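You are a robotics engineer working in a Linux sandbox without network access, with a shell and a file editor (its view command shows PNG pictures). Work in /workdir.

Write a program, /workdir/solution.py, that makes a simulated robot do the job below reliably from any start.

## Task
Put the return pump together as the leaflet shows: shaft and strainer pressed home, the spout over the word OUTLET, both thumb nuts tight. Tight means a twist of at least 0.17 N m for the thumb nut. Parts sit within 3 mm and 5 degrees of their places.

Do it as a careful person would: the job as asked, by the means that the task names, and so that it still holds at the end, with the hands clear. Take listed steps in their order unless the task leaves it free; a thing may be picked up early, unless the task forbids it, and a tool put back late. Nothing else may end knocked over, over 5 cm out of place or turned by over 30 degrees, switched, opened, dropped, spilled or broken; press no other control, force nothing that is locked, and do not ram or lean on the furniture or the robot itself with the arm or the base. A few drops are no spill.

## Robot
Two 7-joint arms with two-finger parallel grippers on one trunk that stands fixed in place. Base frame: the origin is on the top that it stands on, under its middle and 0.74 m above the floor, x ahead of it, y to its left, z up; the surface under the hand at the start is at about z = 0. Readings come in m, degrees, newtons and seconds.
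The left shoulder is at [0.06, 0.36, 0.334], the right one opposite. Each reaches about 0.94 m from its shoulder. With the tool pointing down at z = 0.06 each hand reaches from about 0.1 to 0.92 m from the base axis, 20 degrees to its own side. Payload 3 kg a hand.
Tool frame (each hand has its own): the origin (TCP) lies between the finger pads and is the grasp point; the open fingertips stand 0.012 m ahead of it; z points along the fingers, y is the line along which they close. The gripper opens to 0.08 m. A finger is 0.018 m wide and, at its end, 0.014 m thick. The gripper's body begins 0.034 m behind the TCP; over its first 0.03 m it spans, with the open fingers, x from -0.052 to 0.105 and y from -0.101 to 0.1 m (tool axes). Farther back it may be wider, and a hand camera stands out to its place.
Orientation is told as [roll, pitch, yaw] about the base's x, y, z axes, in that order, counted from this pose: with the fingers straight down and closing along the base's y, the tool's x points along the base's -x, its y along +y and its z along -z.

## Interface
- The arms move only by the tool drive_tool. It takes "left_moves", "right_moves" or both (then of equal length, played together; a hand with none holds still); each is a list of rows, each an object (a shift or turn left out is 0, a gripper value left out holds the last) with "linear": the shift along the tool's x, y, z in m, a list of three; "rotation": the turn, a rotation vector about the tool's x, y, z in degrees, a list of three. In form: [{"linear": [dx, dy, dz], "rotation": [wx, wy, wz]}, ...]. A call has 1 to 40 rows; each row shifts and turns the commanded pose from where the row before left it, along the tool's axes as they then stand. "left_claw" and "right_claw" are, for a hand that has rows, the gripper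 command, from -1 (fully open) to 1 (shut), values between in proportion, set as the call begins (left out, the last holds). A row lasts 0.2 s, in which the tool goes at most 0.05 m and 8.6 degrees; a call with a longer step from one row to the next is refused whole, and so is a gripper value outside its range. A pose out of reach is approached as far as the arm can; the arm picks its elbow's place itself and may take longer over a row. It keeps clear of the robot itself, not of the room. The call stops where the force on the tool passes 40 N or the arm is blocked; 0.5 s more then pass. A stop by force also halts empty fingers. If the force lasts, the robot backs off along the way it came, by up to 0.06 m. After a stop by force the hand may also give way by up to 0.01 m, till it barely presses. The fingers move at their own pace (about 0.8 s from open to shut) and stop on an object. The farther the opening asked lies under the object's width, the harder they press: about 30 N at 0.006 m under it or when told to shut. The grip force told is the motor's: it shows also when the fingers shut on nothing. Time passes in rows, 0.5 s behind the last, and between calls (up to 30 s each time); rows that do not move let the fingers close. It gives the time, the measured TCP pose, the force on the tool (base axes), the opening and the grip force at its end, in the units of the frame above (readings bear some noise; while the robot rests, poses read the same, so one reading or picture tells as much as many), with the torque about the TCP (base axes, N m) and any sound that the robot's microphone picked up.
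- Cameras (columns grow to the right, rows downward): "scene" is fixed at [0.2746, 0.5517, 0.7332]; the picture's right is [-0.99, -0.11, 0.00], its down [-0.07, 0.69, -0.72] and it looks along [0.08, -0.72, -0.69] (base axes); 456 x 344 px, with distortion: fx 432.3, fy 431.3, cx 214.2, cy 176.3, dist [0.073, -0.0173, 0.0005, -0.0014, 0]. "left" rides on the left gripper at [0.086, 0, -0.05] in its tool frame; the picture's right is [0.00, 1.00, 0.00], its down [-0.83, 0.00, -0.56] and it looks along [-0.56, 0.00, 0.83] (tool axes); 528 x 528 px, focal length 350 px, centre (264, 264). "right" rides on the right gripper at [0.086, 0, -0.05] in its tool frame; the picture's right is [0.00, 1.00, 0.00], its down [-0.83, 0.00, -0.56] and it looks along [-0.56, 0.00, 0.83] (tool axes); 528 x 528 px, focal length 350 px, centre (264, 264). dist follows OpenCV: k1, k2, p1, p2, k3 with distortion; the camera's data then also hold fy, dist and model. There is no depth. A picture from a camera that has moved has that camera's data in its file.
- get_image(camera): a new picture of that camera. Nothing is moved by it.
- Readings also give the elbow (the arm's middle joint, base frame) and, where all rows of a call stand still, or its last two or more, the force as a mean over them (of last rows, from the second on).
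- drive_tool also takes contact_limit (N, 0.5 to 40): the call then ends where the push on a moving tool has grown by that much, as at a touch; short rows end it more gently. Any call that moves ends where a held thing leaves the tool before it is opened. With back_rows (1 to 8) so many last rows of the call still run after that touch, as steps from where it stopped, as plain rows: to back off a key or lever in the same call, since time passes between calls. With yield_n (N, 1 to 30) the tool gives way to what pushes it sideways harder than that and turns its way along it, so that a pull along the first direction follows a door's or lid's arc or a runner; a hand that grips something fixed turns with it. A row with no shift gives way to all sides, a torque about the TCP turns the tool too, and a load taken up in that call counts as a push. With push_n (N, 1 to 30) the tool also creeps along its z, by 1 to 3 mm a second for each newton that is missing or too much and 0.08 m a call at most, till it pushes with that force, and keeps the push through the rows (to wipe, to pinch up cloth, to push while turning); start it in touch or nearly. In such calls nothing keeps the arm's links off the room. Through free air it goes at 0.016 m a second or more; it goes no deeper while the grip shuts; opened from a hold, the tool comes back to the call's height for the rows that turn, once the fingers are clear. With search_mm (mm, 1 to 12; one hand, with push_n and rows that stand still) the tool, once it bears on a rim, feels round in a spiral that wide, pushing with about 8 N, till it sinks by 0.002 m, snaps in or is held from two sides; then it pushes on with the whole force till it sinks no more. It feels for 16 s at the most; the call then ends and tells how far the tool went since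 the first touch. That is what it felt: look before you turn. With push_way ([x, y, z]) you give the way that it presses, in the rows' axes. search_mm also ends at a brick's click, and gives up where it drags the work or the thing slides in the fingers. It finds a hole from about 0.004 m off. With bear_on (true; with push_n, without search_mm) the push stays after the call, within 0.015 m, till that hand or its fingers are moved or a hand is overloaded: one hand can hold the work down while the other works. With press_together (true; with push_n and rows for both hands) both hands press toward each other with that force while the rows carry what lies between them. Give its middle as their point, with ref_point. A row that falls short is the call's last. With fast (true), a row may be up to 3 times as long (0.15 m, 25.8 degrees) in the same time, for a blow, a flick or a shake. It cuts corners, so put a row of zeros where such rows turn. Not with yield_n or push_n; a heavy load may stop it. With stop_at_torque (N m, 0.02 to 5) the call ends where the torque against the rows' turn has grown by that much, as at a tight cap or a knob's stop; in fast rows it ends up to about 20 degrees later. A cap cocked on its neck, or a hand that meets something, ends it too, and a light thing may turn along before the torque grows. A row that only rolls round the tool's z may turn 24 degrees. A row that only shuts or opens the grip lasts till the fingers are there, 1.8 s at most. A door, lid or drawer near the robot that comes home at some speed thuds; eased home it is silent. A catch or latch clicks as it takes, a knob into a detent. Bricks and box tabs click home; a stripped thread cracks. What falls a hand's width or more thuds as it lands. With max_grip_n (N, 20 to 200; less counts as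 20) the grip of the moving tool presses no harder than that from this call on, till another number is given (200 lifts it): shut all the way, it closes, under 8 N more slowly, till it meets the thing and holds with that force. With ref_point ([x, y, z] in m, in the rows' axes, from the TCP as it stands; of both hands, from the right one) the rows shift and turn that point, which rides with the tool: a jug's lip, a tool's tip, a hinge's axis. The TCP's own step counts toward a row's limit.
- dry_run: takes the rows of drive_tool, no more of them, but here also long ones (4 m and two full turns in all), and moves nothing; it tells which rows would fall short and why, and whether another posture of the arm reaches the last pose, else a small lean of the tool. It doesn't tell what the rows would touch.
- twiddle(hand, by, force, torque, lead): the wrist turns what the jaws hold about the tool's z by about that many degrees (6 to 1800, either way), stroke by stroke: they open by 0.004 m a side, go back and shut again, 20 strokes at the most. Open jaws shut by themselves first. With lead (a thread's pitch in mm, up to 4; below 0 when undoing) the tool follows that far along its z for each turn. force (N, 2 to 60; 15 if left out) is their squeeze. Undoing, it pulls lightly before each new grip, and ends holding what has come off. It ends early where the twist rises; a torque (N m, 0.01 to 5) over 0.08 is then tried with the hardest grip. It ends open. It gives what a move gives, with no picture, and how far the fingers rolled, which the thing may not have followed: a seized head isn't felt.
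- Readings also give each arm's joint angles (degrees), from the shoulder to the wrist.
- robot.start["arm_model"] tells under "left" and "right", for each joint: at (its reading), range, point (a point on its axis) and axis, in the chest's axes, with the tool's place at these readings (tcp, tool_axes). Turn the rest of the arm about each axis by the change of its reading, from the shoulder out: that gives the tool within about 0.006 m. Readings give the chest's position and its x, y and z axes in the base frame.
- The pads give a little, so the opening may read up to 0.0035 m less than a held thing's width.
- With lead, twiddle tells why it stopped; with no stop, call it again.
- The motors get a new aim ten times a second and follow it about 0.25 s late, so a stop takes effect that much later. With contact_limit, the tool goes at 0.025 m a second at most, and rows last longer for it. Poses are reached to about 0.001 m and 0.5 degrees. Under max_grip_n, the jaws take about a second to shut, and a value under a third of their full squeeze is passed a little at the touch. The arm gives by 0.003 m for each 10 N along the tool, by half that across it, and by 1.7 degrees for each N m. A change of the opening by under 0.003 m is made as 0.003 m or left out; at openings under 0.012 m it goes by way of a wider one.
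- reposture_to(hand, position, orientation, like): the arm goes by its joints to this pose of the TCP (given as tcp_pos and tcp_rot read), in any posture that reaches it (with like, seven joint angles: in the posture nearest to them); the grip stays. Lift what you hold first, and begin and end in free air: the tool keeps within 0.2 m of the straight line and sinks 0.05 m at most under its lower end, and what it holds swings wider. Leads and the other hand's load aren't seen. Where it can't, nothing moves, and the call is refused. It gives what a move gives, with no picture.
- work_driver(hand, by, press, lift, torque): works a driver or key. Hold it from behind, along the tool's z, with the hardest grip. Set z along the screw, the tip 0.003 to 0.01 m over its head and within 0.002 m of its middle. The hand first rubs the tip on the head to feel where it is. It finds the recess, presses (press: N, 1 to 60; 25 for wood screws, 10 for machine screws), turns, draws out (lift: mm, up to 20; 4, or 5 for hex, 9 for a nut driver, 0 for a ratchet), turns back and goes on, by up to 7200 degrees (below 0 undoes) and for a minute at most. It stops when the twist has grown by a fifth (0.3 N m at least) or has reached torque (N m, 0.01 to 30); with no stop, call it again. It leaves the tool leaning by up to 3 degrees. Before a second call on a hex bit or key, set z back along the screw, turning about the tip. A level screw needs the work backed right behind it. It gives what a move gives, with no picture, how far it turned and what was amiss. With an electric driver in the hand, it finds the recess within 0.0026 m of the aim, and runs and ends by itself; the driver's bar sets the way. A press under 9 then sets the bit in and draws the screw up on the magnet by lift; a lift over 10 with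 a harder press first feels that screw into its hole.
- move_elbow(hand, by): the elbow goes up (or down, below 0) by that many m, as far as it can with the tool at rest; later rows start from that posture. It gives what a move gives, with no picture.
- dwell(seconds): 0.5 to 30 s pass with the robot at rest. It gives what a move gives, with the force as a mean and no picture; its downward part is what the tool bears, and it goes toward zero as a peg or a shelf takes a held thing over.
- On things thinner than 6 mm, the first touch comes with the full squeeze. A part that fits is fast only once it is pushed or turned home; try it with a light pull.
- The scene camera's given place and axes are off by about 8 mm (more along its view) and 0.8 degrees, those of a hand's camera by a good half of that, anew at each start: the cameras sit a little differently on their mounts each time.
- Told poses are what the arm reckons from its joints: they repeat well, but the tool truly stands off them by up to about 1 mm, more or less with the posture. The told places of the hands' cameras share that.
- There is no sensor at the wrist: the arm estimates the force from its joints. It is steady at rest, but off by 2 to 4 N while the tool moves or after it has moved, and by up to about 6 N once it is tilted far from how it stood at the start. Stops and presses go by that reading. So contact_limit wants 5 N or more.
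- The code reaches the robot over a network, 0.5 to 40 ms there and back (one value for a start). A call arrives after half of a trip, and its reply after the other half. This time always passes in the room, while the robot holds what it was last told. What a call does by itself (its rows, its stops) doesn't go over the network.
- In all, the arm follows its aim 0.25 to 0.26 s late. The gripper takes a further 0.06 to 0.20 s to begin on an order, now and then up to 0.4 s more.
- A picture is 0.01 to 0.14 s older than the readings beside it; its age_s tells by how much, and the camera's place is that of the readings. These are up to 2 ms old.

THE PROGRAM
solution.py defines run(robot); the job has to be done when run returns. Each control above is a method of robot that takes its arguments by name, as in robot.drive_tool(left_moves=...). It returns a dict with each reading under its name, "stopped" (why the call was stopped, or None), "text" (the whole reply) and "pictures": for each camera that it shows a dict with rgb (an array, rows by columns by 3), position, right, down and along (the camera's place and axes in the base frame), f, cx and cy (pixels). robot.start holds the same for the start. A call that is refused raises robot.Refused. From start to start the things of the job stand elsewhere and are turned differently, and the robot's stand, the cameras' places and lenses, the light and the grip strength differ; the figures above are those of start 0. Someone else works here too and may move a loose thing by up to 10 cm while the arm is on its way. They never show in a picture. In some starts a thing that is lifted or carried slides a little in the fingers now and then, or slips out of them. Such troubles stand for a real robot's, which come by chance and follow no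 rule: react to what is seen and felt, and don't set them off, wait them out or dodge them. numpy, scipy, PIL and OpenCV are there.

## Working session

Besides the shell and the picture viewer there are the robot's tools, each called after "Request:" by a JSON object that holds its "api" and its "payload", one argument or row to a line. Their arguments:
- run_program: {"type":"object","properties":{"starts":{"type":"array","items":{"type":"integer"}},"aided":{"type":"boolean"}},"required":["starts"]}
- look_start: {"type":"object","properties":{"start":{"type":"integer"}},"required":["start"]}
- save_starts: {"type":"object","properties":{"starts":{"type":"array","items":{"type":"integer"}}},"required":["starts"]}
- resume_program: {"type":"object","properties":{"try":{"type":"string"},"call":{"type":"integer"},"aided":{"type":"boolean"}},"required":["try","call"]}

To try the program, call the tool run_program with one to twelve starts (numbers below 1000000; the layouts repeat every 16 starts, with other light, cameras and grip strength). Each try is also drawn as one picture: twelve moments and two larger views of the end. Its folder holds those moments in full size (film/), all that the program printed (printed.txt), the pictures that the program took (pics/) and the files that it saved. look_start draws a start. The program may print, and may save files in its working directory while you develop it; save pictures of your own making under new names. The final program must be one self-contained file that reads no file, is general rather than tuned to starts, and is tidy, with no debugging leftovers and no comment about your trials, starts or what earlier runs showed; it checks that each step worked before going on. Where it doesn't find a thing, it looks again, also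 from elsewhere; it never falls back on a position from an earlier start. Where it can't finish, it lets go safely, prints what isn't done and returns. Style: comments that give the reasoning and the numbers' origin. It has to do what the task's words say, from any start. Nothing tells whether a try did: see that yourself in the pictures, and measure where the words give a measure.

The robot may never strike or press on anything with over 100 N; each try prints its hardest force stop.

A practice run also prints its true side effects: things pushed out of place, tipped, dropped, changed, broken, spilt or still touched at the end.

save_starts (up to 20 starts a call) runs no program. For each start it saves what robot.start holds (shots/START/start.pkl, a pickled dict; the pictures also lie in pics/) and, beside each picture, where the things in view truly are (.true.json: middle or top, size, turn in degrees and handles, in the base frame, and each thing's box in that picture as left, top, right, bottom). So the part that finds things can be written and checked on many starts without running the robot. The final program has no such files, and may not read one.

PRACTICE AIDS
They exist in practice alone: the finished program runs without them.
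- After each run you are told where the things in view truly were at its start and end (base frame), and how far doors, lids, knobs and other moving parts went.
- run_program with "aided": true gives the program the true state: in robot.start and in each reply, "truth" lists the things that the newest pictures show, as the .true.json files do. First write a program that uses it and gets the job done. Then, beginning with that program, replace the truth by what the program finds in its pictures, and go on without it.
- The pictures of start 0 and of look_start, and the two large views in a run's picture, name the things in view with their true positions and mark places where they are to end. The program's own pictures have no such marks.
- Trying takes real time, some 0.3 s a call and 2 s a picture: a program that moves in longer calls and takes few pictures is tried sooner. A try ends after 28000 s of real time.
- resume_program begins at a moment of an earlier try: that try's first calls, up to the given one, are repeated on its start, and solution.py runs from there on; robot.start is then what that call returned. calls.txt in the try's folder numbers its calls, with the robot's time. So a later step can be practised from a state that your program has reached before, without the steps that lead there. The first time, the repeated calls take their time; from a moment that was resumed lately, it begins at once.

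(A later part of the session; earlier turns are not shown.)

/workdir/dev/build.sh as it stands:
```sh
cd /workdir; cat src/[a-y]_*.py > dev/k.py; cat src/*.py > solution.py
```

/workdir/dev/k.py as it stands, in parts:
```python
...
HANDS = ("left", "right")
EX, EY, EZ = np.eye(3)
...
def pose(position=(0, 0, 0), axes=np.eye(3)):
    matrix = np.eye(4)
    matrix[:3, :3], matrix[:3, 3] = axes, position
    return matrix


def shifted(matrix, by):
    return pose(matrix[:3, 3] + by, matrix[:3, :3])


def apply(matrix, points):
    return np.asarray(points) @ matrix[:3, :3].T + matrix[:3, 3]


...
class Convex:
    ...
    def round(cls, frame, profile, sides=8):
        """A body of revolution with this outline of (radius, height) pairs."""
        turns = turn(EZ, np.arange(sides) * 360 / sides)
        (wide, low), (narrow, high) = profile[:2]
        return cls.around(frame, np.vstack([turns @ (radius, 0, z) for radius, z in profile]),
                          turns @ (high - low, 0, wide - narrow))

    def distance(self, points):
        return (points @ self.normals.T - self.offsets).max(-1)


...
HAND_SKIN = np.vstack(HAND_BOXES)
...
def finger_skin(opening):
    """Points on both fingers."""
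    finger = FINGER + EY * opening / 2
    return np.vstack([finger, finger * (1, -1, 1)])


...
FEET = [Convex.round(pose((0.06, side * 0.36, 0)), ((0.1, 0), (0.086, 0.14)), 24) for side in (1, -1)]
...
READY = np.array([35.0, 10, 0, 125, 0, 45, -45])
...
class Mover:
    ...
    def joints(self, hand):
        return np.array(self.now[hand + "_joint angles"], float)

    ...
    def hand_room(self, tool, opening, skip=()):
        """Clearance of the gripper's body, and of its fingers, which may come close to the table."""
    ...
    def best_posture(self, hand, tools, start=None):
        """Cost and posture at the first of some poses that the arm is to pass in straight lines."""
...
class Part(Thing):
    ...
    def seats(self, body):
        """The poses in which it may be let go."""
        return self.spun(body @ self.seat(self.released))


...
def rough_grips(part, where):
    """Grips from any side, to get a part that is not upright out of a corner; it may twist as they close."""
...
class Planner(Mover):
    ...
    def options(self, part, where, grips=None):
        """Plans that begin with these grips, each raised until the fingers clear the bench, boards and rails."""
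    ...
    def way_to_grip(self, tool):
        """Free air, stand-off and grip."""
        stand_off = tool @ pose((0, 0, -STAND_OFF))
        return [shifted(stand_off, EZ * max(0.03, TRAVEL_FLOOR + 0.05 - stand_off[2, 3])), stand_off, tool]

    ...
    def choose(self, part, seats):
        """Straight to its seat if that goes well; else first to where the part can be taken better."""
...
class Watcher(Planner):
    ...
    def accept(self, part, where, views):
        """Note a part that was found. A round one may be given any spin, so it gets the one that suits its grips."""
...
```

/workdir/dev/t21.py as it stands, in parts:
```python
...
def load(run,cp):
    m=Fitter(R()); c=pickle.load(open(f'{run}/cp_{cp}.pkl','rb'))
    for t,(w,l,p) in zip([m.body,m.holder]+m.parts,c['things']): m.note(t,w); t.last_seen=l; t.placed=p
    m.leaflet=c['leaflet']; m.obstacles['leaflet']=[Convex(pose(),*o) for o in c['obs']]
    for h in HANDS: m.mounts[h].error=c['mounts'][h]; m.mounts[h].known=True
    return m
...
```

```bash
cd /workdir && cat src/b_arm.py; cat src/h_look.py
```

```text
# ------------------------------------------------------------------ the arms
# Link lengths, read from the joint points in robot.start["arm_model"].
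UPPER_ARM, FOREARM, ELBOW_OFFSET, WRIST_OFFSET, WRIST_TO_TCP = 0.316, 0.384, 0.0825, 0.088, 0.207

# Balls that cover the right arm: (link, centre in that link's frame, radius), sized from pictures of it
# and from how near dry_run lets the other arm come. Link 0 is the foot, with its origin at the shoulder;
# link 7 is the tool.
BALLS = [(0, (0, 0, -0.30), 0.085), (0, (-0.07, 0, -0.31), 0.095), (0, (0, 0, -0.23), 0.07),
         (0, (0, 0, -0.16), 0.065), (0, (0, 0, -0.09), 0.07),
         (1, (0, -0.062, 0), 0.078), (1, (0, 0.062, 0), 0.078),
         (2, (0, 0, 0.09), 0.068), (2, (0, 0, 0.16), 0.062), (2, (0, 0, 0.23), 0.062),
         (3, (0, -0.05, 0), 0.062), (3, (0, 0.05, 0), 0.062),
         (5, (0, 0, -0.30), 0.062), (5, (0, 0, -0.23), 0.06), (5, (0, 0.02, -0.16), 0.055),
         (5, (0, 0.065, -0.11), 0.04), (5, (0, 0.075, -0.06), 0.042), (5, (0, 0.07, 0), 0.055),
         (6, (0, 0, 0), 0.055), (6, (-0.088, 0, -0.03), 0.055), (6, (-0.088, 0, 0.02), 0.052),
         (7, (0, 0, -0.135), 0.05), (7, (-0.04, 0.045, -0.12), 0.033), (7, (-0.04, -0.045, -0.12), 0.033),
         (7, (0, -0.07, -0.068), 0.04), (7, (0, -0.025, -0.068), 0.042),
         (7, (0, 0.025, -0.068), 0.042), (7, (0, 0.07, -0.068), 0.04),
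         (7, (-0.036, 0, -0.058), 0.03), (7, (0.052, 0, -0.075), 0.018), (7, (0.092, 0, -0.056), 0.026),
         (7, (0, -0.035, -0.012), 0.026), (7, (0, 0.035, -0.012), 0.026)]
BALL_LINK = np.array([ball[0] for ball in BALLS])
BALL_CENTRE = np.array([ball[1] for ball in BALLS], float)
BALL_RADIUS = np.array([ball[2] for ball in BALLS])
BALL_IS_HAND = (BALL_LINK == 7) & (BALL_CENTRE[:, 2] > -0.1)


def box_skin(low, high, spacing):
    """Points on the faces of a box."""
    ticks = [np.linspace(a, b, int(np.ceil((b - a) / spacing)) + 1) for a, b in zip(low, high)]
    points = np.array(list(itertools.product(*ticks)))
    return points[(np.isclose(points, low) | np.isclose(points, high)).any(1)]


# The gripper's body, the lump on its back and its camera, in the tool's frame.
HAND_BOXES = [box_skin((-0.022, -0.102, -0.1), (0.022, 0.102, -0.034), 0.018),
              box_skin((-0.052, -0.02, -0.1), (0.03, 0.02, -0.036), 0.018),
              box_skin((0.072, -0.016, -0.075), (0.108, 0.016, -0.036), 0.018)]
HAND_SKIN = np.vstack(HAND_BOXES)
# A finger is 18 mm wide, 14 mm thick at its tip and 26 mm at its root.
FINGER = np.vstack([box_skin((-0.009, 0, -0.012), (0.009, 0.014, 0.012), 0.004),
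                    box_skin((-0.011, 0.002, -0.034), (0.011, 0.026, -0.022), 0.012)])


def finger_skin(opening):
    """Points on both fingers."""
    finger = FINGER + EY * opening / 2
    return np.vstack([finger, finger * (1, -1, 1)])


class Arm:
    """Forward and inverse kinematics of one arm, in the joint angles that the robot tells."""

    def __init__(self, hand, start):
        model = start["arm_model"][hand]
        self.shoulder = np.array(model["point"][0]) + start["chest position"]
        self.low, self.high = np.array(model["range"]).T
        mirror = np.sign(model["axis"][0][2])  # the left arm is the right one's mirror image
        self.sign = np.array([mirror, 1, mirror, 1, mirror, 1, mirror])
        self.centres = BALL_CENTRE * (1, mirror, 1)

    def frames(self, joints):
        """Axes and origins of links 0 to 7, for rows of joint angles."""
        q = np.atleast_2d(joints) * self.sign
        axes = [np.broadcast_to(np.eye(3), (len(q), 3, 3))]
        for k in range(7):
            axes.append(axes[-1] @ turn(EY if k % 2 else EZ, q[:, k]))
        shoulder = np.broadcast_to(self.shoulder, (len(q), 3))
        elbow = shoulder + axes[3] @ (ELBOW_OFFSET, 0, UPPER_ARM)
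        wrist = elbow + axes[4] @ (-ELBOW_OFFSET, 0, FOREARM)
        tcp = wrist + axes[6] @ (-WRIST_OFFSET, 0, WRIST_TO_TCP)
        return np.stack(axes, 1), np.stack([shoulder] * 3 + [elbow] * 2 + [wrist] * 2 + [tcp], 1)

    def tool(self, joints):
        axes, origins = self.frames(joints)
        return pose(origins[0, 7], axes[0, 7])

    def balls(self, joints):
        axes, origins = self.frames(joints)
        return origins[:, BALL_LINK] + np.einsum("nbij,bj->nbi", axes[:, BALL_LINK], self.centres)

    def slack(self, joints):
        """How far each posture is from its nearest joint stop."""
        return np.minimum(joints - self.low, self.high - joints).min(-1)

    def postures(self, tool, step=4.0):
        """Postures that reach a pose: with the last joint fixed, the others follow in closed form."""
        q7 = np.arange(self.low[6], self.high[6], step) * self.sign[6]
        axes6 = tool[:3, :3] @ turn(EZ, -q7)
        to_shoulder = self.shoulder - (tool[:3, 3] - axes6 @ (-WRIST_OFFSET, 0, WRIST_TO_TCP))
        upper, fore = np.hypot(UPPER_ARM, ELBOW_OFFSET), np.hypot(FOREARM, ELBOW_OFFSET)
        straight = np.arctan2(ELBOW_OFFSET, UPPER_ARM) + np.arctan2(ELBOW_OFFSET, FOREARM)
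        found = []
        with np.errstate(invalid="ignore"):
            # The distance from wrist to shoulder sets the elbow's bend.
            cosine = (length(to_shoulder) ** 2 - upper ** 2 - fore ** 2) / (2 * upper * fore)
            q4 = np.degrees(straight + np.arccos(cosine))
            v4 = -turn(EY, -q4) @ (ELBOW_OFFSET, 0, UPPER_ARM) - (-ELBOW_OFFSET, 0, FOREARM)
            v6 = np.einsum("nji,nj->ni", axes6, to_shoulder)
            # That same line, seen from links 4 and 6, sets the two joints between them.
            spread = np.arccos(v4[:, 2] / np.hypot(v6[:, 0], v6[:, 2]))
            for wrist_side in (1, -1):
                q6 = np.degrees(np.arctan2(-v6[:, 0], v6[:, 2]) + wrist_side * spread)
                v5 = np.einsum("nij,nj->ni", turn(EY, q6), v6)
                q5 = np.degrees(np.arctan2(0, v4[:, 0]) - np.arctan2(v5[:, 1], v5[:, 0]))
                axes3 = axes6 @ turn(EY, -q6) @ turn(EZ, -q5) @ turn(EY, -q4)
                for side in (1, -1):
                    q1 = np.degrees(np.arctan2(side * axes3[:, 1, 2], side * axes3[:, 0, 2]))
                    q2 = side * np.degrees(np.arccos(np.clip(axes3[:, 2, 2], -1, 1)))
                    q3 = np.degrees(np.arctan2(side * axes3[:, 2, 1], -side * axes3[:, 2, 0]))
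                    found.append(np.c_[q1, q2, q3, q4, q5, q6, q7])
        joints = np.vstack(found) * self.sign
        joints = joints[np.isfinite(joints).all(1)]
        joints = self.low + (joints - self.low) % 360
        return joints[self.slack(joints) > 0]

    def jacobian(self, joints):
        axes, origins = self.frames(joints)
        about = np.stack([axes[:, k + 1, :, 1 if k % 2 else 2] for k in range(7)], 1) * self.sign[:, None]
        through = origins[:, [0, 0, 0, 4, 5, 5, 7]]
        return np.concatenate([np.cross(about, origins[:, 7:] - through), about], 2).transpose(0, 2, 1)

    def nearby(self, joints, tool):
        """The postures next to the given ones that reach a pose; NaN where there is none."""
        joints = np.atleast_2d(joints).astype(float)
        for _ in range(6):
            axes, origins = self.frames(joints)
            twist = np.radians(rotvec(tool[:3, :3] @ axes[:, 7].transpose(0, 2, 1)))
            miss = np.c_[tool[:3, 3] - origins[:, 7], twist]
            jacobian = self.jacobian(joints)
            square = jacobian @ jacobian.transpose(0, 2, 1) + 1e-5 * np.eye(6)
            step = jacobian.transpose(0, 2, 1) @ np.linalg.solve(square, miss[..., None])
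            joints = joints + np.clip(np.degrees(step[..., 0]), -20, 20)
        joints[length(miss) > 0.002] = np.nan
        return joints


# ------------------------------------------------------------------ finding everything
# What of the robot itself could be taken for a part: the trunk, and the plates under the arms.
ROBOT_BLOCKERS = [box_skin(low, high, 1) for low, high in (
    ((-0.065, -0.052, 0), (0.045, 0.052, 0.08)), ((-0.135, -0.035, 0.07), (0.075, 0.035, 0.115)),
    ((-0.14, -0.022, 0.1), (0.01, 0.022, 0.5)),
    ((-0.1, 0.26, 0), (0.085, 0.46, 0.02)), ((-0.1, -0.46, 0), (0.085, -0.26, 0.02)))]
SPHERE = unit(np.array([n for n in itertools.product((-1, 0, 1), repeat=3) if any(n)], float))
BENCH = (-0.05, -0.75), (0.75, 0.75)  # as far as the hands can work
# Views of the left hand that cover its half of the bench from 0.5 m: place, azimuths and elevation.
ANY_AZIMUTH = range(0, 360, 30)
SURVEY = [((0.2, 0.62), ANY_AZIMUTH, 90), ((0.32, 0.38), ANY_AZIMUTH, 90), ((0.5, 0.15), (-30, 0, 30), 62),
          ((0.34, 0.1), ANY_AZIMUTH, 90), ((0.14, -0.12), (180,), 75)]
# True things mostly score 0.7 to 1 in settle(); other things of their colour mostly stay under 0.55.
SURE, PLAIN = 0.7, 0.55
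# On its seat a part scores 0.7 or more; the pump's own round edges can lend an absent one 0.5.
SEATED = 0.62


class Watcher(Planner):
    """Knows where the things are, and looks again where they no longer are."""

    def __init__(self, robot):
        super().__init__(robot)
        self.mounts = {hand: Mount() for hand in HANDS}
        self.body = Thing("pump body", BODY, (BLACK, 70, 80, 90))
        self.holder = Thing("holder", HOLDER, (WOOD, 10, 80, 100))
        self.parts = pump_parts()
        self.shaft, self.impeller, self.ring, self.cover, *self.nuts, self.strainer = self.parts
        self.leaflet = None
        # Until the leaflet is found, it may stand anywhere ahead.
        self.obstacles["leaflet"] = [Convex.box(pose(), (0.3, -0.6, 0), (0.8, 0.6, 0.27))]

    def picture(self, hand):
        picture = self.call("get_image", camera=hand)["pictures"][hand]
        limbs = [apply(self.tool(other(hand)), points)
                 for points in HAND_BOXES + np.split(finger_skin(self.gap(other(hand))), 2)]
        for arm, shown in ((hand, BALL_LINK <= 3), (other(hand), ~BALL_IS_HAND)):
            centres = self.arms[arm].balls(self.joints(arm))[0]
            limbs += [centre + 1.05 * radius * SPHERE for centre, radius in zip(centres[shown], BALL_RADIUS[shown])]
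        return View(picture, self.mounts[hand], self.tool(hand), self.gap(hand), limbs)

    def look(self, target, distance, directions, hands=HANDS):
        """A picture of a point from the handiest of some (azimuth, elevation) directions; None if there is none."""
        options = []
        for hand, (azimuth, elevation) in itertools.product(hands, directions):
            tool = viewpoint(target, distance, azimuth, elevation)
            if self.hand_room(tool, OPEN) > 0.02:
                options.append((*self.best_posture(hand, [tool]), hand, tool))
        roomy = (option for option in sorted(options, key=lambda option: option[0]) if option[0] < 6
                 and self.arm_room(option[2], option[1], True, self.parked(other(option[2]), option[3][:3, 3])) > 0.02)
        for _, joints, hand, tool in itertools.islice(roomy, 3):
            try:
                self.make_way(hand, tool[:3, 3])
                self.travel(hand, joints)
            except Trouble:
                continue
            self.fingers(hand, OPEN)
            return self.picture(hand)
        return None

    def note(self, thing, where):
        thing.where = where
        self.obstacles.pop(thing.name, None)
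        if where is not None:
            self.obstacles[thing.name] = hull(thing.shape, where)
            thing.last_seen, thing.last_axis = thing.middle, where[:3, 2]

    def blockers(self, *but, above=0.0):
        """Corner points of everything else that is known to rise above a level, and may hide a thing or pass for it."""
        known = [[apply(thing.where @ solid.frame, solid.corners) for solid in thing.shape.solids]
                 for thing in [self.body, self.holder] + self.parts if thing.where is not None and thing not in but]
        known = [[corners for corners in solids if corners[:, 2].max() > above] for solids in known]
        leaflet = [] if self.leaflet is None else [apply(self.leaflet, LEAFLET_CORNERS)]
        return [np.vstack(solids) for solids in known if solids] + ROBOT_BLOCKERS + leaflet

    # -- the first look round

    def survey(self, turned):
        """Pictures of the whole bench, one by one; None for a place that no camera gets to see."""
        for hand, side in zip(HANDS, (1, -1)):
            for (x, y), azimuths, elevation in SURVEY:
                target = np.r_[turn(EZ, turned)[:2, :2] @ (0.04, 0) + (x - 0.04, side * y), 0]
                yield self.look(target, 0.52, [(azimuth, elevation) for azimuth in azimuths], [hand])

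    def find_leaflet(self, views):
        """It is large, so coarse pictures do; it faces the robot, give or take 45 degrees."""
        views = [view.coarse(4) for view in views]
        guesses = [pose((0.56, 0, 0), turn(EZ, yaw)) for yaw in range(-135, -44, 5)]
        # Shifted along its length it still matches above, below and at a printed picture, so rivals are compared.
        rivals = best_matches(LEAFLET, guesses, views, [view.free() for view in views], (0.18, 0.42), 0.012, count=5)
        self.fit_leaflet(rivals, views, 0.01)
        if self.leaflet is None:
            raise Trouble("the leaflet was not found")

    def fit_leaflet(self, guesses, views, error):
        """As an obstacle it is widened by what the fit may be off."""
        where, score = plainest(rated_fit(LEAFLET, guess, views, [0.02, 0.02, 0, 0, 0, 5]) for guess in guesses)
        if score > 0.5:
            self.leaflet = where
            corners = LEAFLET_CORNERS + np.sign(LEAFLET_CORNERS) * error
            self.obstacles["leaflet"] = [Convex.around(where, corners, [(0, -0.267, 0.142), (0, 0.267, 0.055)])]

    def find_body(self, views):
        """The body, and each camera's mount from how the body looks in its different views."""
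        for mount in self.mounts.values():
            mount.forget()
        found = search(self.body, [view.coarse(3) for view in views], *BENCH, self.blockers(self.body))
        if not found or found[0][1] < 0.35:
            raise Trouble("the pump body was not found")
        self.note(self.body, found[0][0])
        for hand in HANDS:
            own = [view for view in views if view.mount is self.mounts[hand]]
            self.calibrate(hand, own, (9, 7, 5, 4, 3, 2))
            # Views from all round separate the camera's offset from the body's place.
            for side in (45, 135, 225, 315):
                view = self.look(apply(self.body.where, EZ * 0.07), 0.21,
                                 itertools.product((side - 30, side, side + 30), (55, 70)), [hand])
                own += [view] if view else []
                views += [view] if view else []
            self.calibrate(hand, own, (9, 7, 5, 4, 3, 2, 2))
            self.mounts[hand].known = True
        where, support = fit(BODY, self.body.where, views, [2 * MM] * 3 + [0, 0, 1], self.blockers(self.body))
        if support < 0.5:
            raise Trouble("the pictures of the pump body do not agree")
        self.note(self.body, self.outlet_side(where, views))
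< truncated lines 262-301 >
...rt, views, *BENCH)

    # -- loose parts

    def spot_holder(self, views, low, high):
        """The board alone looks much the same from both ends; the shaft and the ring tell them apart."""
        blockers = self.blockers(self.holder, self.shaft, self.ring)
        found = search(self.holder, views, np.array(low) - 0.06, np.array(high) + 0.06, blockers)
        if not found or found[0][1] < PLAIN:
            return
        ends = [found[0][0] @ pose(axes=turn(EZ, yaw)) for yaw in (0, 180)]
        if self.holder.where is not None and self.shaft.placed:
            return self.note(self.holder, min(ends, key=lambda end: apart(end, self.holder.where)[1]))
        laden = joined((HOLDER, pose()), (SHAFT_END, SHAFT_ON_HOLDER), (RING, RING_ON_HOLDER))
        fits = [rated_fit(laden, end, views, [2 * MM, 2 * MM, 0.3 * MM, 0, 0, 2], blockers) for end in ends]
        self.note(self.holder, plainest(fits)[0])

    def round_about(self, part, where):
        """The blockers for a part in this pose; one that has fallen may lie on a board or on the deck."""
        if part.has_fallen:
            return self.blockers(part, above=apply(where, part.shape.corners)[:, 2].min() + 0.024)
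        return self.blockers(part, *([self.holder, self.ring] if part in (self.shaft, self.ring) else []))

    def refit_in_socket(self, where, views):
        """The shaft stands straight in its holder's socket; once jolted, it leans there by up to 4 degrees."""
        shape = SHAFT.among(HOLDER, inverse(where) @ self.holder.where, by_tone=False)
        blockers = self.blockers(self.shaft, self.holder, self.ring)
        best = rated_fit(shape, where, views, [2 * MM, 2 * MM, 0.3 * MM, 0, 0, 0], blockers)
        if best[1] < 0.85:
            for yaw, lean in [(0, 0)] + [(yaw, 4) for yaw in range(0, 360, 30)]:
                guess = pose(where[:3, 3], turn(turn(EZ, yaw) @ EX, lean) @ turn(EZ, heading(where[:3, 0])))
                leaning, score = rated_fit(shape, guess, views, [MM, MM, 0.3 * MM, 1, 1, 0], blockers)
                best = plainest([best, (leaning, score - 0.1)])
        return best

    def refit(self, part, where, views):
        """A part's pose and score from a good guess."""
        if part is self.shaft and where[2, 2] > 0.9 and self.holder.where is not None:
            return self.refit_in_socket(where, views)
        blockers = self.round_about(part, where)
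        fits = [settle(part, part.shape, where, views, blockers)]
        if not part.is_round and fits[0][1] < 0.8:
            fits += [settle(part, part.shape, where @ pose(axes=turn(EZ, yaw)), views, blockers)
                     for yaw in (-12, -6, 6, 12)]
        if part.has_fallen:
            fits.append(settle(part, part.shape.by_edges(), where, views, blockers))
        if part in self.nuts and abs(where[2, 2]) < 0.5 and apply(where, NUT.corners)[:, 2].min() < 4 * MM:
            # It may have sagged since it was last seen; taken for level, it would hang askew in the fingers.
            for lean, _ in part.rests[:2]:
                rest = part.resting(apply(where, EZ * part.patch_at)[:2], heading(where[:3, 2]), lean)
                rest, score = settle(part, NUT, rest, views, blockers)
                fits.append((rest, score - 0.08))
        return plainest(fits)

    def accept(self, part, where, views):
        """Note a part that was found. A round one may be given any spin, so it gets the one that suits its grips."""
        if part is self.strainer:
            where = slots_last(where, views)
        if part is self.shaft and where[2, 2] < 0.9 and where[:3, 2] @ part.last_axis < 0:
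            where = end_for_end(SHAFT, where)  # its ends look alike, but it most likely points as it did before
        if part is self.ring and self.holder.where is not None:
            across = unit(np.cross(where[:3, 2], self.holder.where[:3, 0]))  # some grips then fit between the rails
            where = pose(where[:3, 3], np.c_[np.cross(across, where[:3, 2]), across, where[:3, 2]])
        elif part.is_round:
            where = pose(where[:3, 3], turn(EZ, heading(where[:3, 2])) @ turn(EY, angle_between(where[:3, 2], EZ)))
        self.note(part, where)
        return True

    def spot(self, part, views, low, high):
        """Search a rectangle of the bench for a part, and note where it is; False if it does not show."""
        found, beside = [], [part]
        if part in (self.shaft, self.ring):
            beside += [self.holder, self.ring]
            self.spot_holder(views, low, high)
            if self.holder.where is not None:
                place = SHAFT_ON_HOLDER if part is self.shaft else RING_ON_HOLDER
                found = [self.refit(part, self.holder.where @ place, views)]
        if not found or found[0][1] < PLAIN:
            found = search(part, views, low, high, self.blockers(*beside))
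        return bool(found) and found[0][1] > PLAIN and self.accept(part, found[0][0], views)

    def suspects(self, part, view):
        """The poses in which a part that has fallen may lie, by one picture: on the bench or on the pump's deck."""
        seen = view.onto_level(np.array([(0, 0), (0, 1), (1, 0), (1, 1)]) * view.size, 0)[:, :2]
        bench = np.clip(seen.min(0), *BENCH), np.clip(seen.max(0), *BENCH)
        deck = self.body.middle[:2] - 0.05, self.body.middle[:2] + 0.05
        found = []
        for (area, level), by_tone in itertools.product(((bench, 0), (deck, DECK)), (True, False)):
            rests = {(lean, level) for lean, _ in part.rests}
            found += search(part, [view], *area, self.blockers(part, above=level * MM + 0.024), by_tone, rests)
        if part is self.shaft and self.holder.where is not None:
            found.append(self.refit(part, self.holder.where @ SHAFT_ON_HOLDER, [view]))
        return [where for where, score in sorted(found, key=lambda pair: -pair[1]) if score > 0.45]

    def close_views(self, point, elevations=(50, 70)):
        """Pictures of a point from two different sides; in a corner, from wherever a camera gets to."""
        views, azimuths = [], ANY_AZIMUTH
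        anyhow = (*elevations, 35, 90)
        for distance, heights in [(0.2, elevations)] * 2 + [(0.3, elevations)] * 2 + [(0.3, anyhow), (0.4, anyhow)]:
            directions = [way for way in itertools.product(azimuths, heights) if self.in_sight(point, *way)]
            view = self.look(point, distance, directions) if len(views) < 2 else None
            if view:
                views, azimuths = views + [view], heading(view.eye[:3, 2]) + np.arange(60, 301, 30)
        return views

    def can_rest(self, part, where):
        """A part that has fallen neither floats nor lies inside the pump; loose things it may have pushed away."""
        skin = apply(where, part.skin)
        gaps = {name: min(piece.distance(skin).min() for piece in pieces) for name, pieces in self.obstacles.items()}
        if part is self.shaft and gaps.get(self.holder.name, 0) < -1.5 * MM:
            return False  # the holder's rails and edges look just like the shaft lying along them
        return min(skin[:, 2].min(), *gaps.values()) < 5 * MM and gaps[self.body.name] > -3.5 * MM

    def inspect(self, part, where, eye):
        """A suspect's score, pose and pictures from close by. If it leans on a board, it is nearer to the eye."""
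        middle, lying = apply(where, part.shape.middle), abs(where[2, 2]) < 0.9
        views = self.close_views(middle)
        if not views:
            return 0.0, where, views
        best, score = self.refit(part, where, views)
        if part is self.shaft and not lying:
            return score, best, views
        score *= self.can_rest(part, best)
        if len(views) > 1 and score < 0.85:
            axes, blockers = level_axes(where), self.round_about(part, where)
            guesses = [pose(middle + (eye - middle) * rise / (eye - middle)[2],
                            axes @ turn(EX, roll) @ turn(EY, pitch) @ axes.T) @ pose(-middle) @ where
                       for rise in np.arange(0, 0.022, 0.003) for pitch in range(-18, 19, 6)
                       for roll in ((0,) if lying else range(-18, 19, 9))]
            small = [view.coarse(2) for view in views]
            masks = [view.free(blockers, length(middle - view.eye[:3, 3])) for view in small]
            for shape in (part.shape, part.shape.by_edges()):
                guess = best_matches(shape, guesses, small, masks, 4.5 * MM, 1.5 * MM)[0]
                leaning, rating = rated_fit(shape, guess, views, [2 * MM] * 3 + [4 * (not lying), 4, 4], blockers, axes)
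                if rating - 0.05 > score and self.can_rest(part, leaning):
                    best, score = leaning, rating - 0.05
        return score, best, views

    def views_for(self, part):
        """Pictures from above and from the sides of where a part last was, then of all the bench."""
        if part.last_seen is not None:
            for distance, azimuths, elevations in ((0.38, ANY_AZIMUTH, (90, 75)), (0.3, range(0, 180, 30), (70, 55)),
                                                   (0.3, range(180, 360, 30), (70, 55))):
                yield self.look(np.r_[part.last_seen[:2], 0], distance, itertools.product(azimuths, elevations))
        yield from self.survey(turned=self.random.uniform(0, 360))

    def find(self, part):
        """Look for a part that is not where it was; it may have been moved, or have fallen in any way."""
        self.note(part, None)
        part.has_fallen, inspected, best = True, [], (0.0,)
        doubt = 0.12 * (part is self.shaft)  # any straight edge is a fair match for it
        for count, view in enumerate(filter(None, self.views_for(part))):
            # From above, the pump's own round edges look like a part on its seat, so it must show from the sides too.
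            if self.spot_on_seat(part, [view]):
                top = apply(part.where, part.shape.middle * (0, 0, 2))
                if self.spot_on_seat(part, self.close_views(top, (35, 50)) or [view]):
                    return
            for where in self.suspects(part, view)[:3]:
                middle = apply(where, part.shape.middle)
                if best[0] - doubt < SURE and sum(length(middle - place) < 0.02 for place in inspected) < 2:
                    best = max(best, self.inspect(part, where, view.eye[:3, 3]), key=lambda found: found[0])
                    inspected.append(middle)
            # The more places have shown nothing better, the more a fair match counts.
            if best[0] - doubt > max(SURE - 0.025 * count, PLAIN):
                return self.accept(part, *best[1:])
        raise Trouble(f"the {part.name} was not found")

    def still_there(self, part, view):
        """Refine a part's pose from close by; False if it has tipped or been moved, and is to be taken otherwise."""
        where, score = self.refit(part, part.where, [view])
        shift, twist = apart(where, part.where)
        # Right where it is expected, less is needed to believe in it.
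        if score > (0.35 if shift < 3 * MM else PLAIN) and shift < 8 * MM and twist < 15:
            tipped = abs(where[2, 2] - part.where[2, 2]) > 0.1
            self.note(part, where)
            return not tipped
        if part.has_fallen or not self.spot(part, [view], part.middle[:2] - 0.13, part.middle[:2] + 0.13):
            self.note(part, None)
        return False

    def neighbours_moved(self, part, view):
        """Other parts near this one may have been moved too, and the hand is to keep clear of them."""
        moved = False
        for neighbour in self.parts:
            if neighbour is part or neighbour.placed or neighbour.where is None:
                continue
            middle = neighbour.middle
            shown = view.sample(view.free(self.blockers(neighbour, self.holder)), view.project(neighbour.corners))
            if shown.min() > 0 and self.refit(neighbour, neighbour.where, [view])[1] < 0.35:
                self.spot(neighbour, [view], middle[:2] - 0.12, middle[:2] + 0.12)
                moved |= length(neighbour.middle - middle) > 8 * MM
        return moved

    # -- the pump as it grows

    def assembly(self, *but):
        """The body with the parts that are on it, in the body's frame."""
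        return joined((BODY, pose()), *[(part.shape, inverse(self.body.where) @ part.where)
                                        for part in self.parts if part.placed and part not in but])

    def in_sight(self, point, azimuth, elevation):
        """Whether the pump leaves a point in sight for a camera that looks this way."""
        eye = point - 0.2 * turn(EZ, azimuth) @ turn(EY, elevation) @ EX
        eye, point = apply(inverse(self.body.where), [eye, point])
        return self.assembly().first_hit(eye, point[None])[0][0] > 0.195

    def seen_body(self, views, blockers=(), but=()):
        """The body's pose as these pictures have it, with the arm's own error in this posture taken out."""
        where, _ = fit(self.assembly(*but), self.body.where, views, [1.2 * MM, 1.2 * MM, 0.6 * MM, 0, 0, 0.4],
                       [], (5, 4, 3, 2, 2), masks=[view.free(blockers) for view in views])
        return where

    def seen_on_pump(self, part, views, guess, spread):
        """Fit a part that is on the pump, from a guess in the body's frame; gives its pose there, and its score."""
        body = self.seen_body(views, [apply(self.body.where @ guess, part.shape.corners)] * (part is not self.ring),
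                              [part])
        shapes = [part.shape.among(self.assembly(part), inverse(guess), by_tone) for by_tone in (True, False)]
        where, score = plainest(rated_fit(shape, body @ guess, views, spread) for shape in shapes)
        return inverse(body) @ where, score

    def spot_on_seat(self, part, views):
        """A part that has left the fingers over the pump may stand on its seat, at any level."""
        self.note(part, None)
        masks, levels = [view.free() for view in views], np.arange(part.seated, part.meets + MM, MM)
        scores = [match(part.shape.among(self.assembly(part), inverse(part.seat(level)), by_tone=False),
                        self.body.where @ part.seat(level), views, masks, np.zeros((1, 3)))[0][0] for level in levels]
        guess = part.seat(levels[np.argmax(scores)])
        where, score = self.seen_on_pump(part, views, guess, [MM, MM, MM, 2, 2, 2 * (not part.is_round)])
        if score > SEATED and length(where[:2, 3] - guess[:2, 3]) < 2 * MM and angle_between(where[:3, 2], EZ) < 5:
            self.note(part, self.body.where @ part.seat(where[2, 3]))
        return part.where is not None

    def is_started(self, part):
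        """Whether a part stands on its seat's axis, low enough to be held there."""
        where = inverse(self.body.where) @ part.where
        return length(where[:2, 3] - (part.x, 0)) < 2 * MM and where[2, 3] < part.meets + MM
```

```bash
cd /workdir && sed -n 126,146p runs/070_start116/log.txt | cut -c1-330; sed -n 318,338p runs/070_start116/calls.txt | cut -c1-260; cat dev/dlib.py
```

```text
305 505   PRESS True level 88.0
310 509   onpump cover 1 0.9 [-0.2  0.3  0.9] est [ 274.2 -120.7  109. ] tilt 0.5 | true-est [-0.2 -0.3 -0. ] tilt 0 z [0.088, 0.13] shot 39
310 509 CHECKPOINT 3 cpu 104
310 509 PLAN first thumb nut [ 216.3 -279.1   12.2] (np.float64(1.8), 'left', 'tilt', 105, 'camera down', 'w', 25, '', 'relay', array([ 326. , -300. ,   12.4]))
316 533   refit first thumb nut 0.91 est [ 216.3 -279.9   12.1] tilt 88.8 | true-est [-0.3  0.9  0.9] tilt 90 z [0.0, 0.025] shot 40
316 533   refit second thumb nut 0.81 est [ 203.3 -211.9   12.4] tilt 90.0 | true-est [-0.3  0.9  0.6] tilt 90 z [0.0, 0.025] shot 40
320 536   refit first thumb nut 0.05 est [ 215.3 -280.6   12.1] tilt 88.8 | true-est [-49.3  -4.4  -0.1] tilt 90 z [-0.006, 0.03] shot 41
320 536   spot first thumb nut est [ 168.3 -284.8   12.3] tilt 90.0 | true-est [-2.3 -0.2 -0.3] tilt 90 z [-0.006, 0.03]
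322 540 PLAN first thumb nut [ 168.3 -284.8   12.3] (np.float64(10.1), 'left', 'tilt', 111, 'camera down', 'w', 34, '', 'relay', array([ 416. , -300. ,   12.4]))
326 561   refit first thumb nut 0.84 est [ 166.9 -285.1   12.2] tilt 90.0 | true-est [-0.9  0.1 -0.2] tilt 90 z [-0.006, 0.03] shot 42
328 563    dry : row 5 (row 5: the arm would meet the robot's body; short by 0.01 m and 0.0 degrees; no clear posture reaches the last pose from here; it does with the tool turned by [-13.0
328 563 PLAN first thumb nut [ 166.9 -285.1   12.2] (np.float64(12.6), 'left', 'tilt', 111, 'camera down', 'w', 34, '', 'relay', array([ 416. , -300. ,   12.4]))
330 581   refit first thumb nut 0.84 est [ 166.9 -285.1   12.2] tilt 90.0 | true-est [-0.9  0.1 -0.2] tilt 90 z [-0.006, 0.03] shot 43
332 582    dry : row 5 (row 5: the arm would meet the robot's body; short by 0.01 m and 0.0 degrees; no clear posture reaches the last pose from here; it does with the tool turned by [-13.0
332 582 PLAN first thumb nut [ 166.9 -285.1   12.2] (np.float64(14.6), 'left', 'tilt', 111, 'camera down', 'w', 34, '', 'relay', array([ 416. , -300. ,   12.4]))
334 600   refit first thumb nut 0.84 est [ 166.9 -285.1   12.1] tilt 90.0 | true-est [-0.9  0.1 -0.1] tilt 90 z [-0.006, 0.03] shot 44
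336 602    dry : row 5 (row 5: the arm would meet the robot's body; short by 0.01 m and 0.0 degrees; no clear posture reaches the last pose from here; it does with the tool turned by [-13.0
336 602 PLAN first thumb nut [ 166.9 -285.1   12.1] None
336 602 TROUBLE first thumb nut no grip on it is in reach ['reach']
338 623   LEG left 2 from [  57.    4.    9.  138.   21.   50. -111.] to [ 19.  -1.   7. 135.  16.  55. -83.] got [ 35.  -1. -10. 135.  15.  54. -83.] other [-148.  -15.   -1.  125.   -0.   70.    1.]
347 639   onpump first thumb nut 1 0.0 [-0.  0. -0.] est [290.2 -74.8 111.4] tilt 0.0 | true-est [ -87.2 -136.2  -98.4] tilt 90 z [0.0, 0.025] shot 45
318 535.1 s dry_run
319 536.4 s drive_tool
320 536.4 s get_image
321 538.8 s dry_run
322 540.3 s drive_tool
323 559.1 s reposture_to
324 560.2 s reposture_to
325 561.3 s drive_tool
326 561.3 s get_image
327 562.6 s drive_tool
328 562.6 s dry_run
329 581.1 s drive_tool
330 581.1 s get_image
331 582.3 s drive_tool
332 582.3 s dry_run
333 600.4 s drive_tool
334 600.4 s get_image
335 601.7 s drive_tool
336 601.7 s dry_run
337 620.8 s reposture_to
338 622.7 s reposture_to
# ---- dev wrappers
import pickle,time,os,traceback
np.set_printoptions(suppress=True,linewidth=190,precision=4)
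def mmv(v): return (np.asarray(v)*1000).round(1)
class Dev:
    n=0; true=(); tag=''
    def log(s,*a):
        with open('log.txt','a') as f: print(s.n,round(s.now['time']),*a,file=f)
    def call(s,control,**a):
        try: r=super().call(control,**a)
        except Trouble as e: s.log('REFUSED',control,str(e)[:150]); raise
        s.n+=1
        if 'truth' in r and control=='get_image': s.true=r['truth']
        if control=='drive_tool':
            h='left' if 'left_moves' in a else 'right'
            if r['stopped'] or 'heard' in r or 'push_n' in a or s.tag: s.log('   ','!' if r['stopped'] or 'heard' in r else '',s.tag,h,mmv(s.tool(h)[:3,3]),'F',s.now.get(h+'_mean force') if h+'_mean force' in r else ('inst',s.now[h+'_force']),'T',s.now[h+'_torque'][2],'gap',s.gap(h),(r['stopped'] or '')[:90],r.get('heard',''),r['text'][-300:].replace('\n','|') if 'push_n' in a else '')
            if 'out of reach' in r['text']: s.log('   ! OOR',s.joints(h),[l[:200] for l in r['text'].split('\n') if 'reach' in l])
        elif control=='dry_run' and 'fall short' in r['text']: s.log('   dry',r['text'][26:200])
        elif control=='reposture_to' and r['stopped']: s.log('   repost',r['stopped'])
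        return r
    def picture(s,hand):
        v=super().picture(hand); s.shots=getattr(s,'shots',[])
        s.shots.append((hand,s.now['pictures'][hand],{k:x for k,x in s.now.items() if k not in('pictures','arm_model','text')},s.n)); return v
    def dump(s): pickle.dump(s.shots,open('shots.pkl','wb')); pickle.dump(getattr(s,'events',[]),open('events.pkl','wb'))
    def event(s,*a): s.events=getattr(s,"events",[])+[(s.n,len(getattr(s,"shots",[])))+copy.deepcopy(a)]
    def vs(s,part,where):
        c=apply(where,part.shape.middle)
        T=[t for t in s.true if part.name.split()[-1] in t['name']]
        if not T: return f'est {mmv(c)} no truth'
        t=min(T,key=lambda t:length(c-t['centre']))
        return f"est {mmv(c)} tilt {angle_between(where[:3,2],EZ):.1f} | true-est {mmv(t['centre']-c)} tilt {t['tilt']} z {t['foot_top_z']}"
    def choose(s,part,seat):
        p=super().choose(part,seat); s.log('PLAN',part.name,mmv(part.middle),p and (round(p.cost,1),p.hand,'tilt',round(angle_between(p.held[:3,2],-EZ)),'camera up' if (p.target@p.held)[2,0]>0 else 'camera down','w',round(p.width*1000),'sink'*(p.sink>0),'relay' if p.is_relay else '',mmv(p.target[:3,3]))); return p
    def refit(s,part,where,views):
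        w,sc=super().refit(part,where,views); s.log('  refit',part.name,round(sc,2),s.vs(part,w),'shot',len(s.shots)-1); s.event('refit',part.name,where,w); return w,sc
    def spot(s,part,views,lo,hi):
        r=super().spot(part,views,lo,hi); s.log('  spot',part.name,r and s.vs(part,part.where)); return r
    def seen_in_hand(s,part,plan,views):
        w,sc=super().seen_in_hand(part,plan,views); prior=s.tool(plan.hand)@inverse(plan.held); R=s.tool(plan.hand)[:3,:3]
        s.log('  inhand',len(views),round(sc,2),s.vs(part,w),'moved(tool)',mmv((w-prior)[:3,3]@R),(rotvec(w[:3,:3]@prior[:3,:3].T)@R).round(1),'pump',mmv((s.pump-s.body.where)[:3,3]),'shot',len(s.shots)-1)
        s.event('inhand',part.name,prior,w,len(views),s.pump); return w,sc
    def take(s,part,plan):
        try: return super().take(part,plan)
        finally: s.log('  TAKE gap',s.gap(plan.hand))
    def fingers(s,hand,opening,**o):
        r=super().fingers(hand,opening,**o)
        if opening==0 and not s.tag: s.log('  shut',hand,s.gap(hand),mmv(s.tool(hand)[:3,3]))
        return r
    def nuts_true(s): return [(t['centre'][2],t['tilt'],t.get('yaw')) for t in s.true if 'nut' in t['name'] or 'cover' in t['name']]
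    def run_down(s,nut):
        s.tag='run'
        try: return super().run_down(nut)
        except Trouble as e: s.log('TROUBLE',nut.name,e); raise
        finally: s.tag=''; s.log('RUNDOWN',nut.name,s.nuts_true()); s.checkpoint(f'{s.parts.index(nut)}d')
    def tighten(s,nut):
        s.tag='run'
        try: return super().tighten(nut)
        except Trouble as e: s.log('TROUBLE',nut.name,e); raise
        finally:
            s.tag=''
            if s.true: s.picture(s.hand_used)
            s.log('TIGHTEN',nut.name,s.nuts_true()); s.checkpoint(f't{len(s.tight)}')
    def felt_stroke(s,hand):
        t=super().felt_stroke(hand); s.hand_used=hand; s.log('  stroke',hand,'med',np.median(t).round(2),'top',t[-3:].round(2)); return t
    def look_round(s):
        super().look_round(); s.checkpoint('look')
    def fit_part(s,part):
        super().fit_part(part); s.checkpoint(str(s.parts.index(part)))
    def seen_on_pump(s,part,views,guess,spread):
        w,sc=super().seen_on_pump(part,views,guess,spread); s.log('  onpump',part.name,len(views),round(sc,2),mmv((w-guess)[:3,3]),s.vs(part,s.body.where@w),'shot',len(s.shots)-1); s.event('onpump',part.name,guess,w); return w,sc
    def inspect(s,part,where,eye):
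        s.log('  suspect',s.vs(part,where),'shot',len(s.shots)-1); r=super().inspect(part,where,eye); s.log('  INSPECT',part.name,round(r[0],2),s.vs(part,r[1]),'shot',len(s.shots)-1); return r
    def enter(s,part,plan,aside):
        s.tag='enter'
        try: r=super().enter(part,plan,aside)
        finally: s.tag=''
        s.log('  ENTER',s.level(plan)<part.entered+12*MM*(part is s.ring),'aside',mmv(aside[:2]),'F',(s.force(plan.hand)-r).round(1),'level',mmv(s.level(plan)),'off',mmv((s.tool(plan.hand)-s.over_seat(part,plan,s.level(plan)))[:2,3])); return r
    def press(s,part,plan,free,friction=0.0):
        s.tag='press'
        try: r=super().press(part,plan,free,friction)
        finally: s.tag=''
        s.log('  PRESS',r,'level',mmv(s.level(plan))); return r
    def next_step(s,part):
        try: return super().next_step(part)
        except Trouble as e: s.log('TROUBLE',part.name,e,[f.name for f in traceback.extract_tb(e.__traceback__)][2:]); raise
    def recover(s,part):
        try: return super().recover(part)
        except Trouble as e: s.log('TROUBLE(rec)',part.name,e,[f.name for f in traceback.extract_tb(e.__traceback__)][2:]); raise
    def travel(s,hand,goal):
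        try: return super().travel(hand,goal)
        except Trouble as e:
            s.log('  TRAVELFAIL',hand,e,'goal',np.round(goal),'L',s.joints('left'),'R',s.joints('right')); s.event('travelfail',hand,goal,s.joints('left'),s.joints('right'),s.load); raise
    def leg(s,hand,joints,halve=2):
        a=s.joints(hand)
        try: return super().leg(hand,joints,halve)
        finally:
            if np.abs(s.joints(hand)-joints).max()>12: s.log('  LEG',hand,halve,'from',a.round(),'to',joints.round(),'got',s.joints(hand).round(),'other',s.joints(other(hand)).round())
    def checkpoint(s,name):
        s.log('CHECKPOINT',name,'cpu',round(time.process_time()))
        pickle.dump(dict(things=[(t.where,t.last_seen,getattr(t,'placed',0)) for t in [s.body,s.holder]+s.parts],leaflet=s.leaflet,obs=[(p.normals,p.offsets,p.top) for p in s.obstacles['leaflet']],mounts={h:s.mounts[h].error for h in HANDS}),open(f'cp_{name}.pkl','wb')); s.dump()
    def restore(s,f):
        c=pickle.load(open(f,'rb')); s.shots=[]
        for t,(w,l,p) in zip([s.body,s.holder]+s.parts,c['things']): s.note(t,w); t.last_seen=l; t.placed=p
        s.leaflet=c['leaflet']; s.obstacles['leaflet']=[Convex(pose(),*o) for o in c['obs']]
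        for h in HANDS: s.mounts[h].error=c['mounts'][h]; s.mounts[h].known=True
class Resumed:
    def __init__(s,robot): s.r=robot; s.start={**pickle.load(open('/workdir/shots/0/start.pkl','rb')),**robot.start}
    def __getattr__(s,k): return getattr(s.r,k)
class D(Dev,Assembler): pass
```

```bash
cd /workdir && sh dev/build.sh && cat dev/t36.py && cat > dev/t60.py <<'EOF'
from t21 import *
m=load('../runs/070_start116','3'); nut=m.nuts[0]
S=pickle.load(open('../runs/070_start116/shots.pkl','rb')); E=pickle.load(open('../runs/070_start116/events.pkl','rb'))
m.now.update(S[42][2])
w=[e for e in E if e[2]=='refit' and e[3]==nut.name and e[1]==43][0][5]
m.accept(nut,w,[]); w=nut.where
print(m.joints('left'),m.joints('right'),(w[:3,3]*1000).round(),w[:3,2].round(2))
p=m.choose(nut,nut.seats(m.body.where)); T=w@p.held
print(p.cost,p.hand,T.round(3))
for nm,skin in (('hand',HAND_SKIN),('fing',finger_skin(p.opening))):
    P=apply(T,skin); d=FEET[1].distance(P); print(nm,d.min().round(4),skin[d.argmin()],P[d.argmin()].round(3))
O=m.options(nut,w)+m.options(nut,w,rough_grips(nut,w))
O=[o for o in O if o.hand=='left']
for skip in ([nut.name],[nut.name,m.nuts[1].name]):
    r=np.array([min(m.hand_room(t,o.opening,skip) for t in (w@o.held@pose((0,0,-0.06)),shifted(w@o.held,EZ*0.002),shifted(w@o.held,EZ*0.04))) for o in O])
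    print(skip,len(O),(r>0.0015).sum())
    for k in np.argsort(-r)[:14]:
        o=O[k]; T=w@o.held
        print(round(r[k]*1000,1),'cost',round(o.cost,1),'z',T[:3,2].round(2),'x',T[:3,0].round(2),'w',round(o.width*1000),[round(m.best_posture(h,m.way_to_grip(T),start=READY)[0],1) for h in HANDS])
EOF
cd dev && python t60.py
```

```text
# Monte Carlo: is there a plan for a part that has fallen near its start place?
from t21 import *
RUNS={}
for r in sorted(glob.glob('../runs/0[34]*_start*')):
    if glob.glob(r+'/cp_look.pkl'): RUNS[int(r.split('start')[1])]=r
def world(s,k):
    m=load(RUNS[s],'look'); m.now.update({'left_joint angles':PARKED,'right_joint angles':PARKED})
    corners=LEAFLET_CORNERS+np.sign(LEAFLET_CORNERS)*0.004
    m.obstacles["leaflet"]=[Convex.around(m.leaflet,corners,[(0,-0.267,0.142),(0,0.267,0.055)])]
    for p in m.parts[:k]: m.note(p,m.body.where@p.seat(p.seated)); p.placed=True
    return m
def drop(m,p,rng,sigma,rests):
    for _ in range(200):
        lean=rests[rng.integers(len(rests))]
        w=p.resting(p.middle[:2]+rng.normal(0,sigma,2),rng.uniform(0,360),lean); c=apply(w,p.shape.corners)
        room=min(q.distance(c+EZ*MM).min() for q in m.pieces([p.name])+TRUNK)
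        foot=min(length(c[:,:2]-a.shoulder[:2]+[dx,0]).min()-r for a in m.arms.values() for dx,r in ((0,0.065),(0.07,0.085)))
        if room>0 and foot>0: return w
if __name__=='__main__':
    k=int(sys.argv[1]); rests=eval(sys.argv[2]); n=int(sys.argv[3]); rng=np.random.default_rng(k)
    for s in sorted(RUNS):
        out=[]
        for i in range(n):
            m=world(s,k); p=m.parts[k]
            if p.where is None: continue
            w=drop(m,p,rng,0.035,rests)
            if w is None: continue
            m.note(p,w); t=time.time(); pl=m.choose(p,p.seats(m.body.where))
            out.append((f"{pl.cost:.0f}{pl.hand[0]}{'R' if pl.is_relay else ''}" if pl else f'NONE{(p.middle[:2]*1000).round()}y{heading(w[:3,2]):.0f}')+f'({time.time()-t:.0f}s)')
        print(s,*out,flush=True)
[  74.1   29.9   -0.2  106.7   35.9   45.7 -108.4] [-148.5  -15.1   -1.3  125.2   -0.3   69.8    0.1] [ 185. -287.   12.] [-1.    0.08  0.  ]
10.580690769299082 left [[ 0.82   0.425 -0.383  0.166]
 [ 0.385 -0.905 -0.18  -0.283]
 [-0.423  0.    -0.906  0.022]
 [ 0.     0.     0.     1.   ]]
hand 0.0044 [-0.052  0.02  -0.036] [ 0.146 -0.315  0.077]
fing 0.016 [-0.009       0.02934054  0.012     ] [ 0.166 -0.315  0.015]
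['first thumb nut'] 738 11
6.1 cost 5.8 z [-0.42 -0.07 -0.91] x [ 0.89  0.16 -0.42] w 47 [np.float64(4.5), inf]
4.6 cost 4.9 z [-0.38 -0.18 -0.91] x [ 0.82  0.38 -0.42] w 34 [np.float64(3.6), inf]
4.2 cost 4.7 z [-0.42 -0.07 -0.91] x [ 0.89  0.16 -0.42] w 47 [np.float64(4.4), inf]
4.0 cost 6.9 z [-0.38 -0.18 -0.91] x [ 0.82  0.38 -0.42] w 54 [np.float64(4.0), inf]
3.9 cost 3.8 z [-0.38 -0.18 -0.91] x [ 0.82  0.38 -0.42] w 34 [np.float64(4.3), inf]
3.3 cost 5.8 z [-0.38 -0.18 -0.91] x [ 0.82  0.38 -0.42] w 54 [np.float64(4.6), inf]
3.0 cost 5.8 z [-0.38 -0.18 -0.91] x [ 0.82  0.38 -0.42] w 54 [np.float64(3.7), inf]
3.0 cost 6.9 z [-0.38 -0.18 -0.91] x [ 0.82  0.38 -0.42] w 54 [np.float64(3.2), inf]
2.3 cost 2.9 z [-0.76  0.06 -0.64] x [-0.64  0.05  0.77] w 25 [inf, inf]
2.0 cost 4.9 z [-0.76  0.06 -0.64] x [-0.64  0.05  0.77] w 45 [inf, inf]
2.0 cost 3.8 z [-0.42 -0.07 -0.91] x [ 0.89  0.16 -0.42] w 27 [np.float64(5.0), inf]
1.4 cost 2.7 z [-0.42 -0.07 -0.91] x [ 0.89  0.16 -0.42] w 27 [np.float64(5.0), inf]
1.1 cost 5.8 z [-0.14 -0.4  -0.91] x [ 0.31  0.85 -0.42] w 60 [inf, inf]
1.1 cost 7.3 z [-0.32 -0.27 -0.91] x [ 0.69  0.58 -0.42] w 58 [np.float64(3.5), inf]
['first thumb nut', 'second thumb nut'] 738 13
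6.1 cost 5.8 z [-0.42 -0.07 -0.91] x [ 0.89  0.16 -0.42] w 47 [np.float64(4.5), inf]
4.6 cost 4.9 z [-0.38 -0.18 -0.91] x [ 0.82  0.38 -0.42] w 34 [np.float64(3.6), inf]
4.2 cost 4.7 z [-0.42 -0.07 -0.91] x [ 0.89  0.16 -0.42] w 47 [np.float64(4.4), inf]
4.1 cost 6.4 z [-0.26 -0.72 -0.64] x [-0.22 -0.6   0.77] w 60 [inf, inf]
4.0 cost 6.9 z [-0.38 -0.18 -0.91] x [ 0.82  0.38 -0.42] w 54 [np.float64(4.0), inf]
3.9 cost 3.8 z [-0.38 -0.18 -0.91] x [ 0.82  0.38 -0.42] w 34 [np.float64(4.3), inf]
3.3 cost 5.8 z [-0.38 -0.18 -0.91] x [ 0.82  0.38 -0.42] w 54 [np.float64(4.6), inf]
3.0 cost 5.8 z [-0.38 -0.18 -0.91] x [ 0.82  0.38 -0.42] w 54 [np.float64(3.7), inf]
3.0 cost 6.9 z [-0.38 -0.18 -0.91] x [ 0.82  0.38 -0.42] w 54 [np.float64(3.2), inf]
2.3 cost 2.9 z [-0.76  0.06 -0.64] x [-0.64  0.05  0.77] w 25 [inf, inf]
2.0 cost 4.9 z [-0.76  0.06 -0.64] x [-0.64  0.05  0.77] w 45 [inf, inf]
2.0 cost 3.8 z [-0.42 -0.07 -0.91] x [ 0.89  0.16 -0.42] w 27 [np.float64(5.0), inf]
1.7 cost 2.9 z [-0.06 -0.76 -0.64] x [-0.05 -0.64  0.77] w 36 [inf, inf]
1.4 cost 2.7 z [-0.42 -0.07 -0.91] x [ 0.89  0.16 -0.42] w 27 [np.float64(5.0), inf]
```

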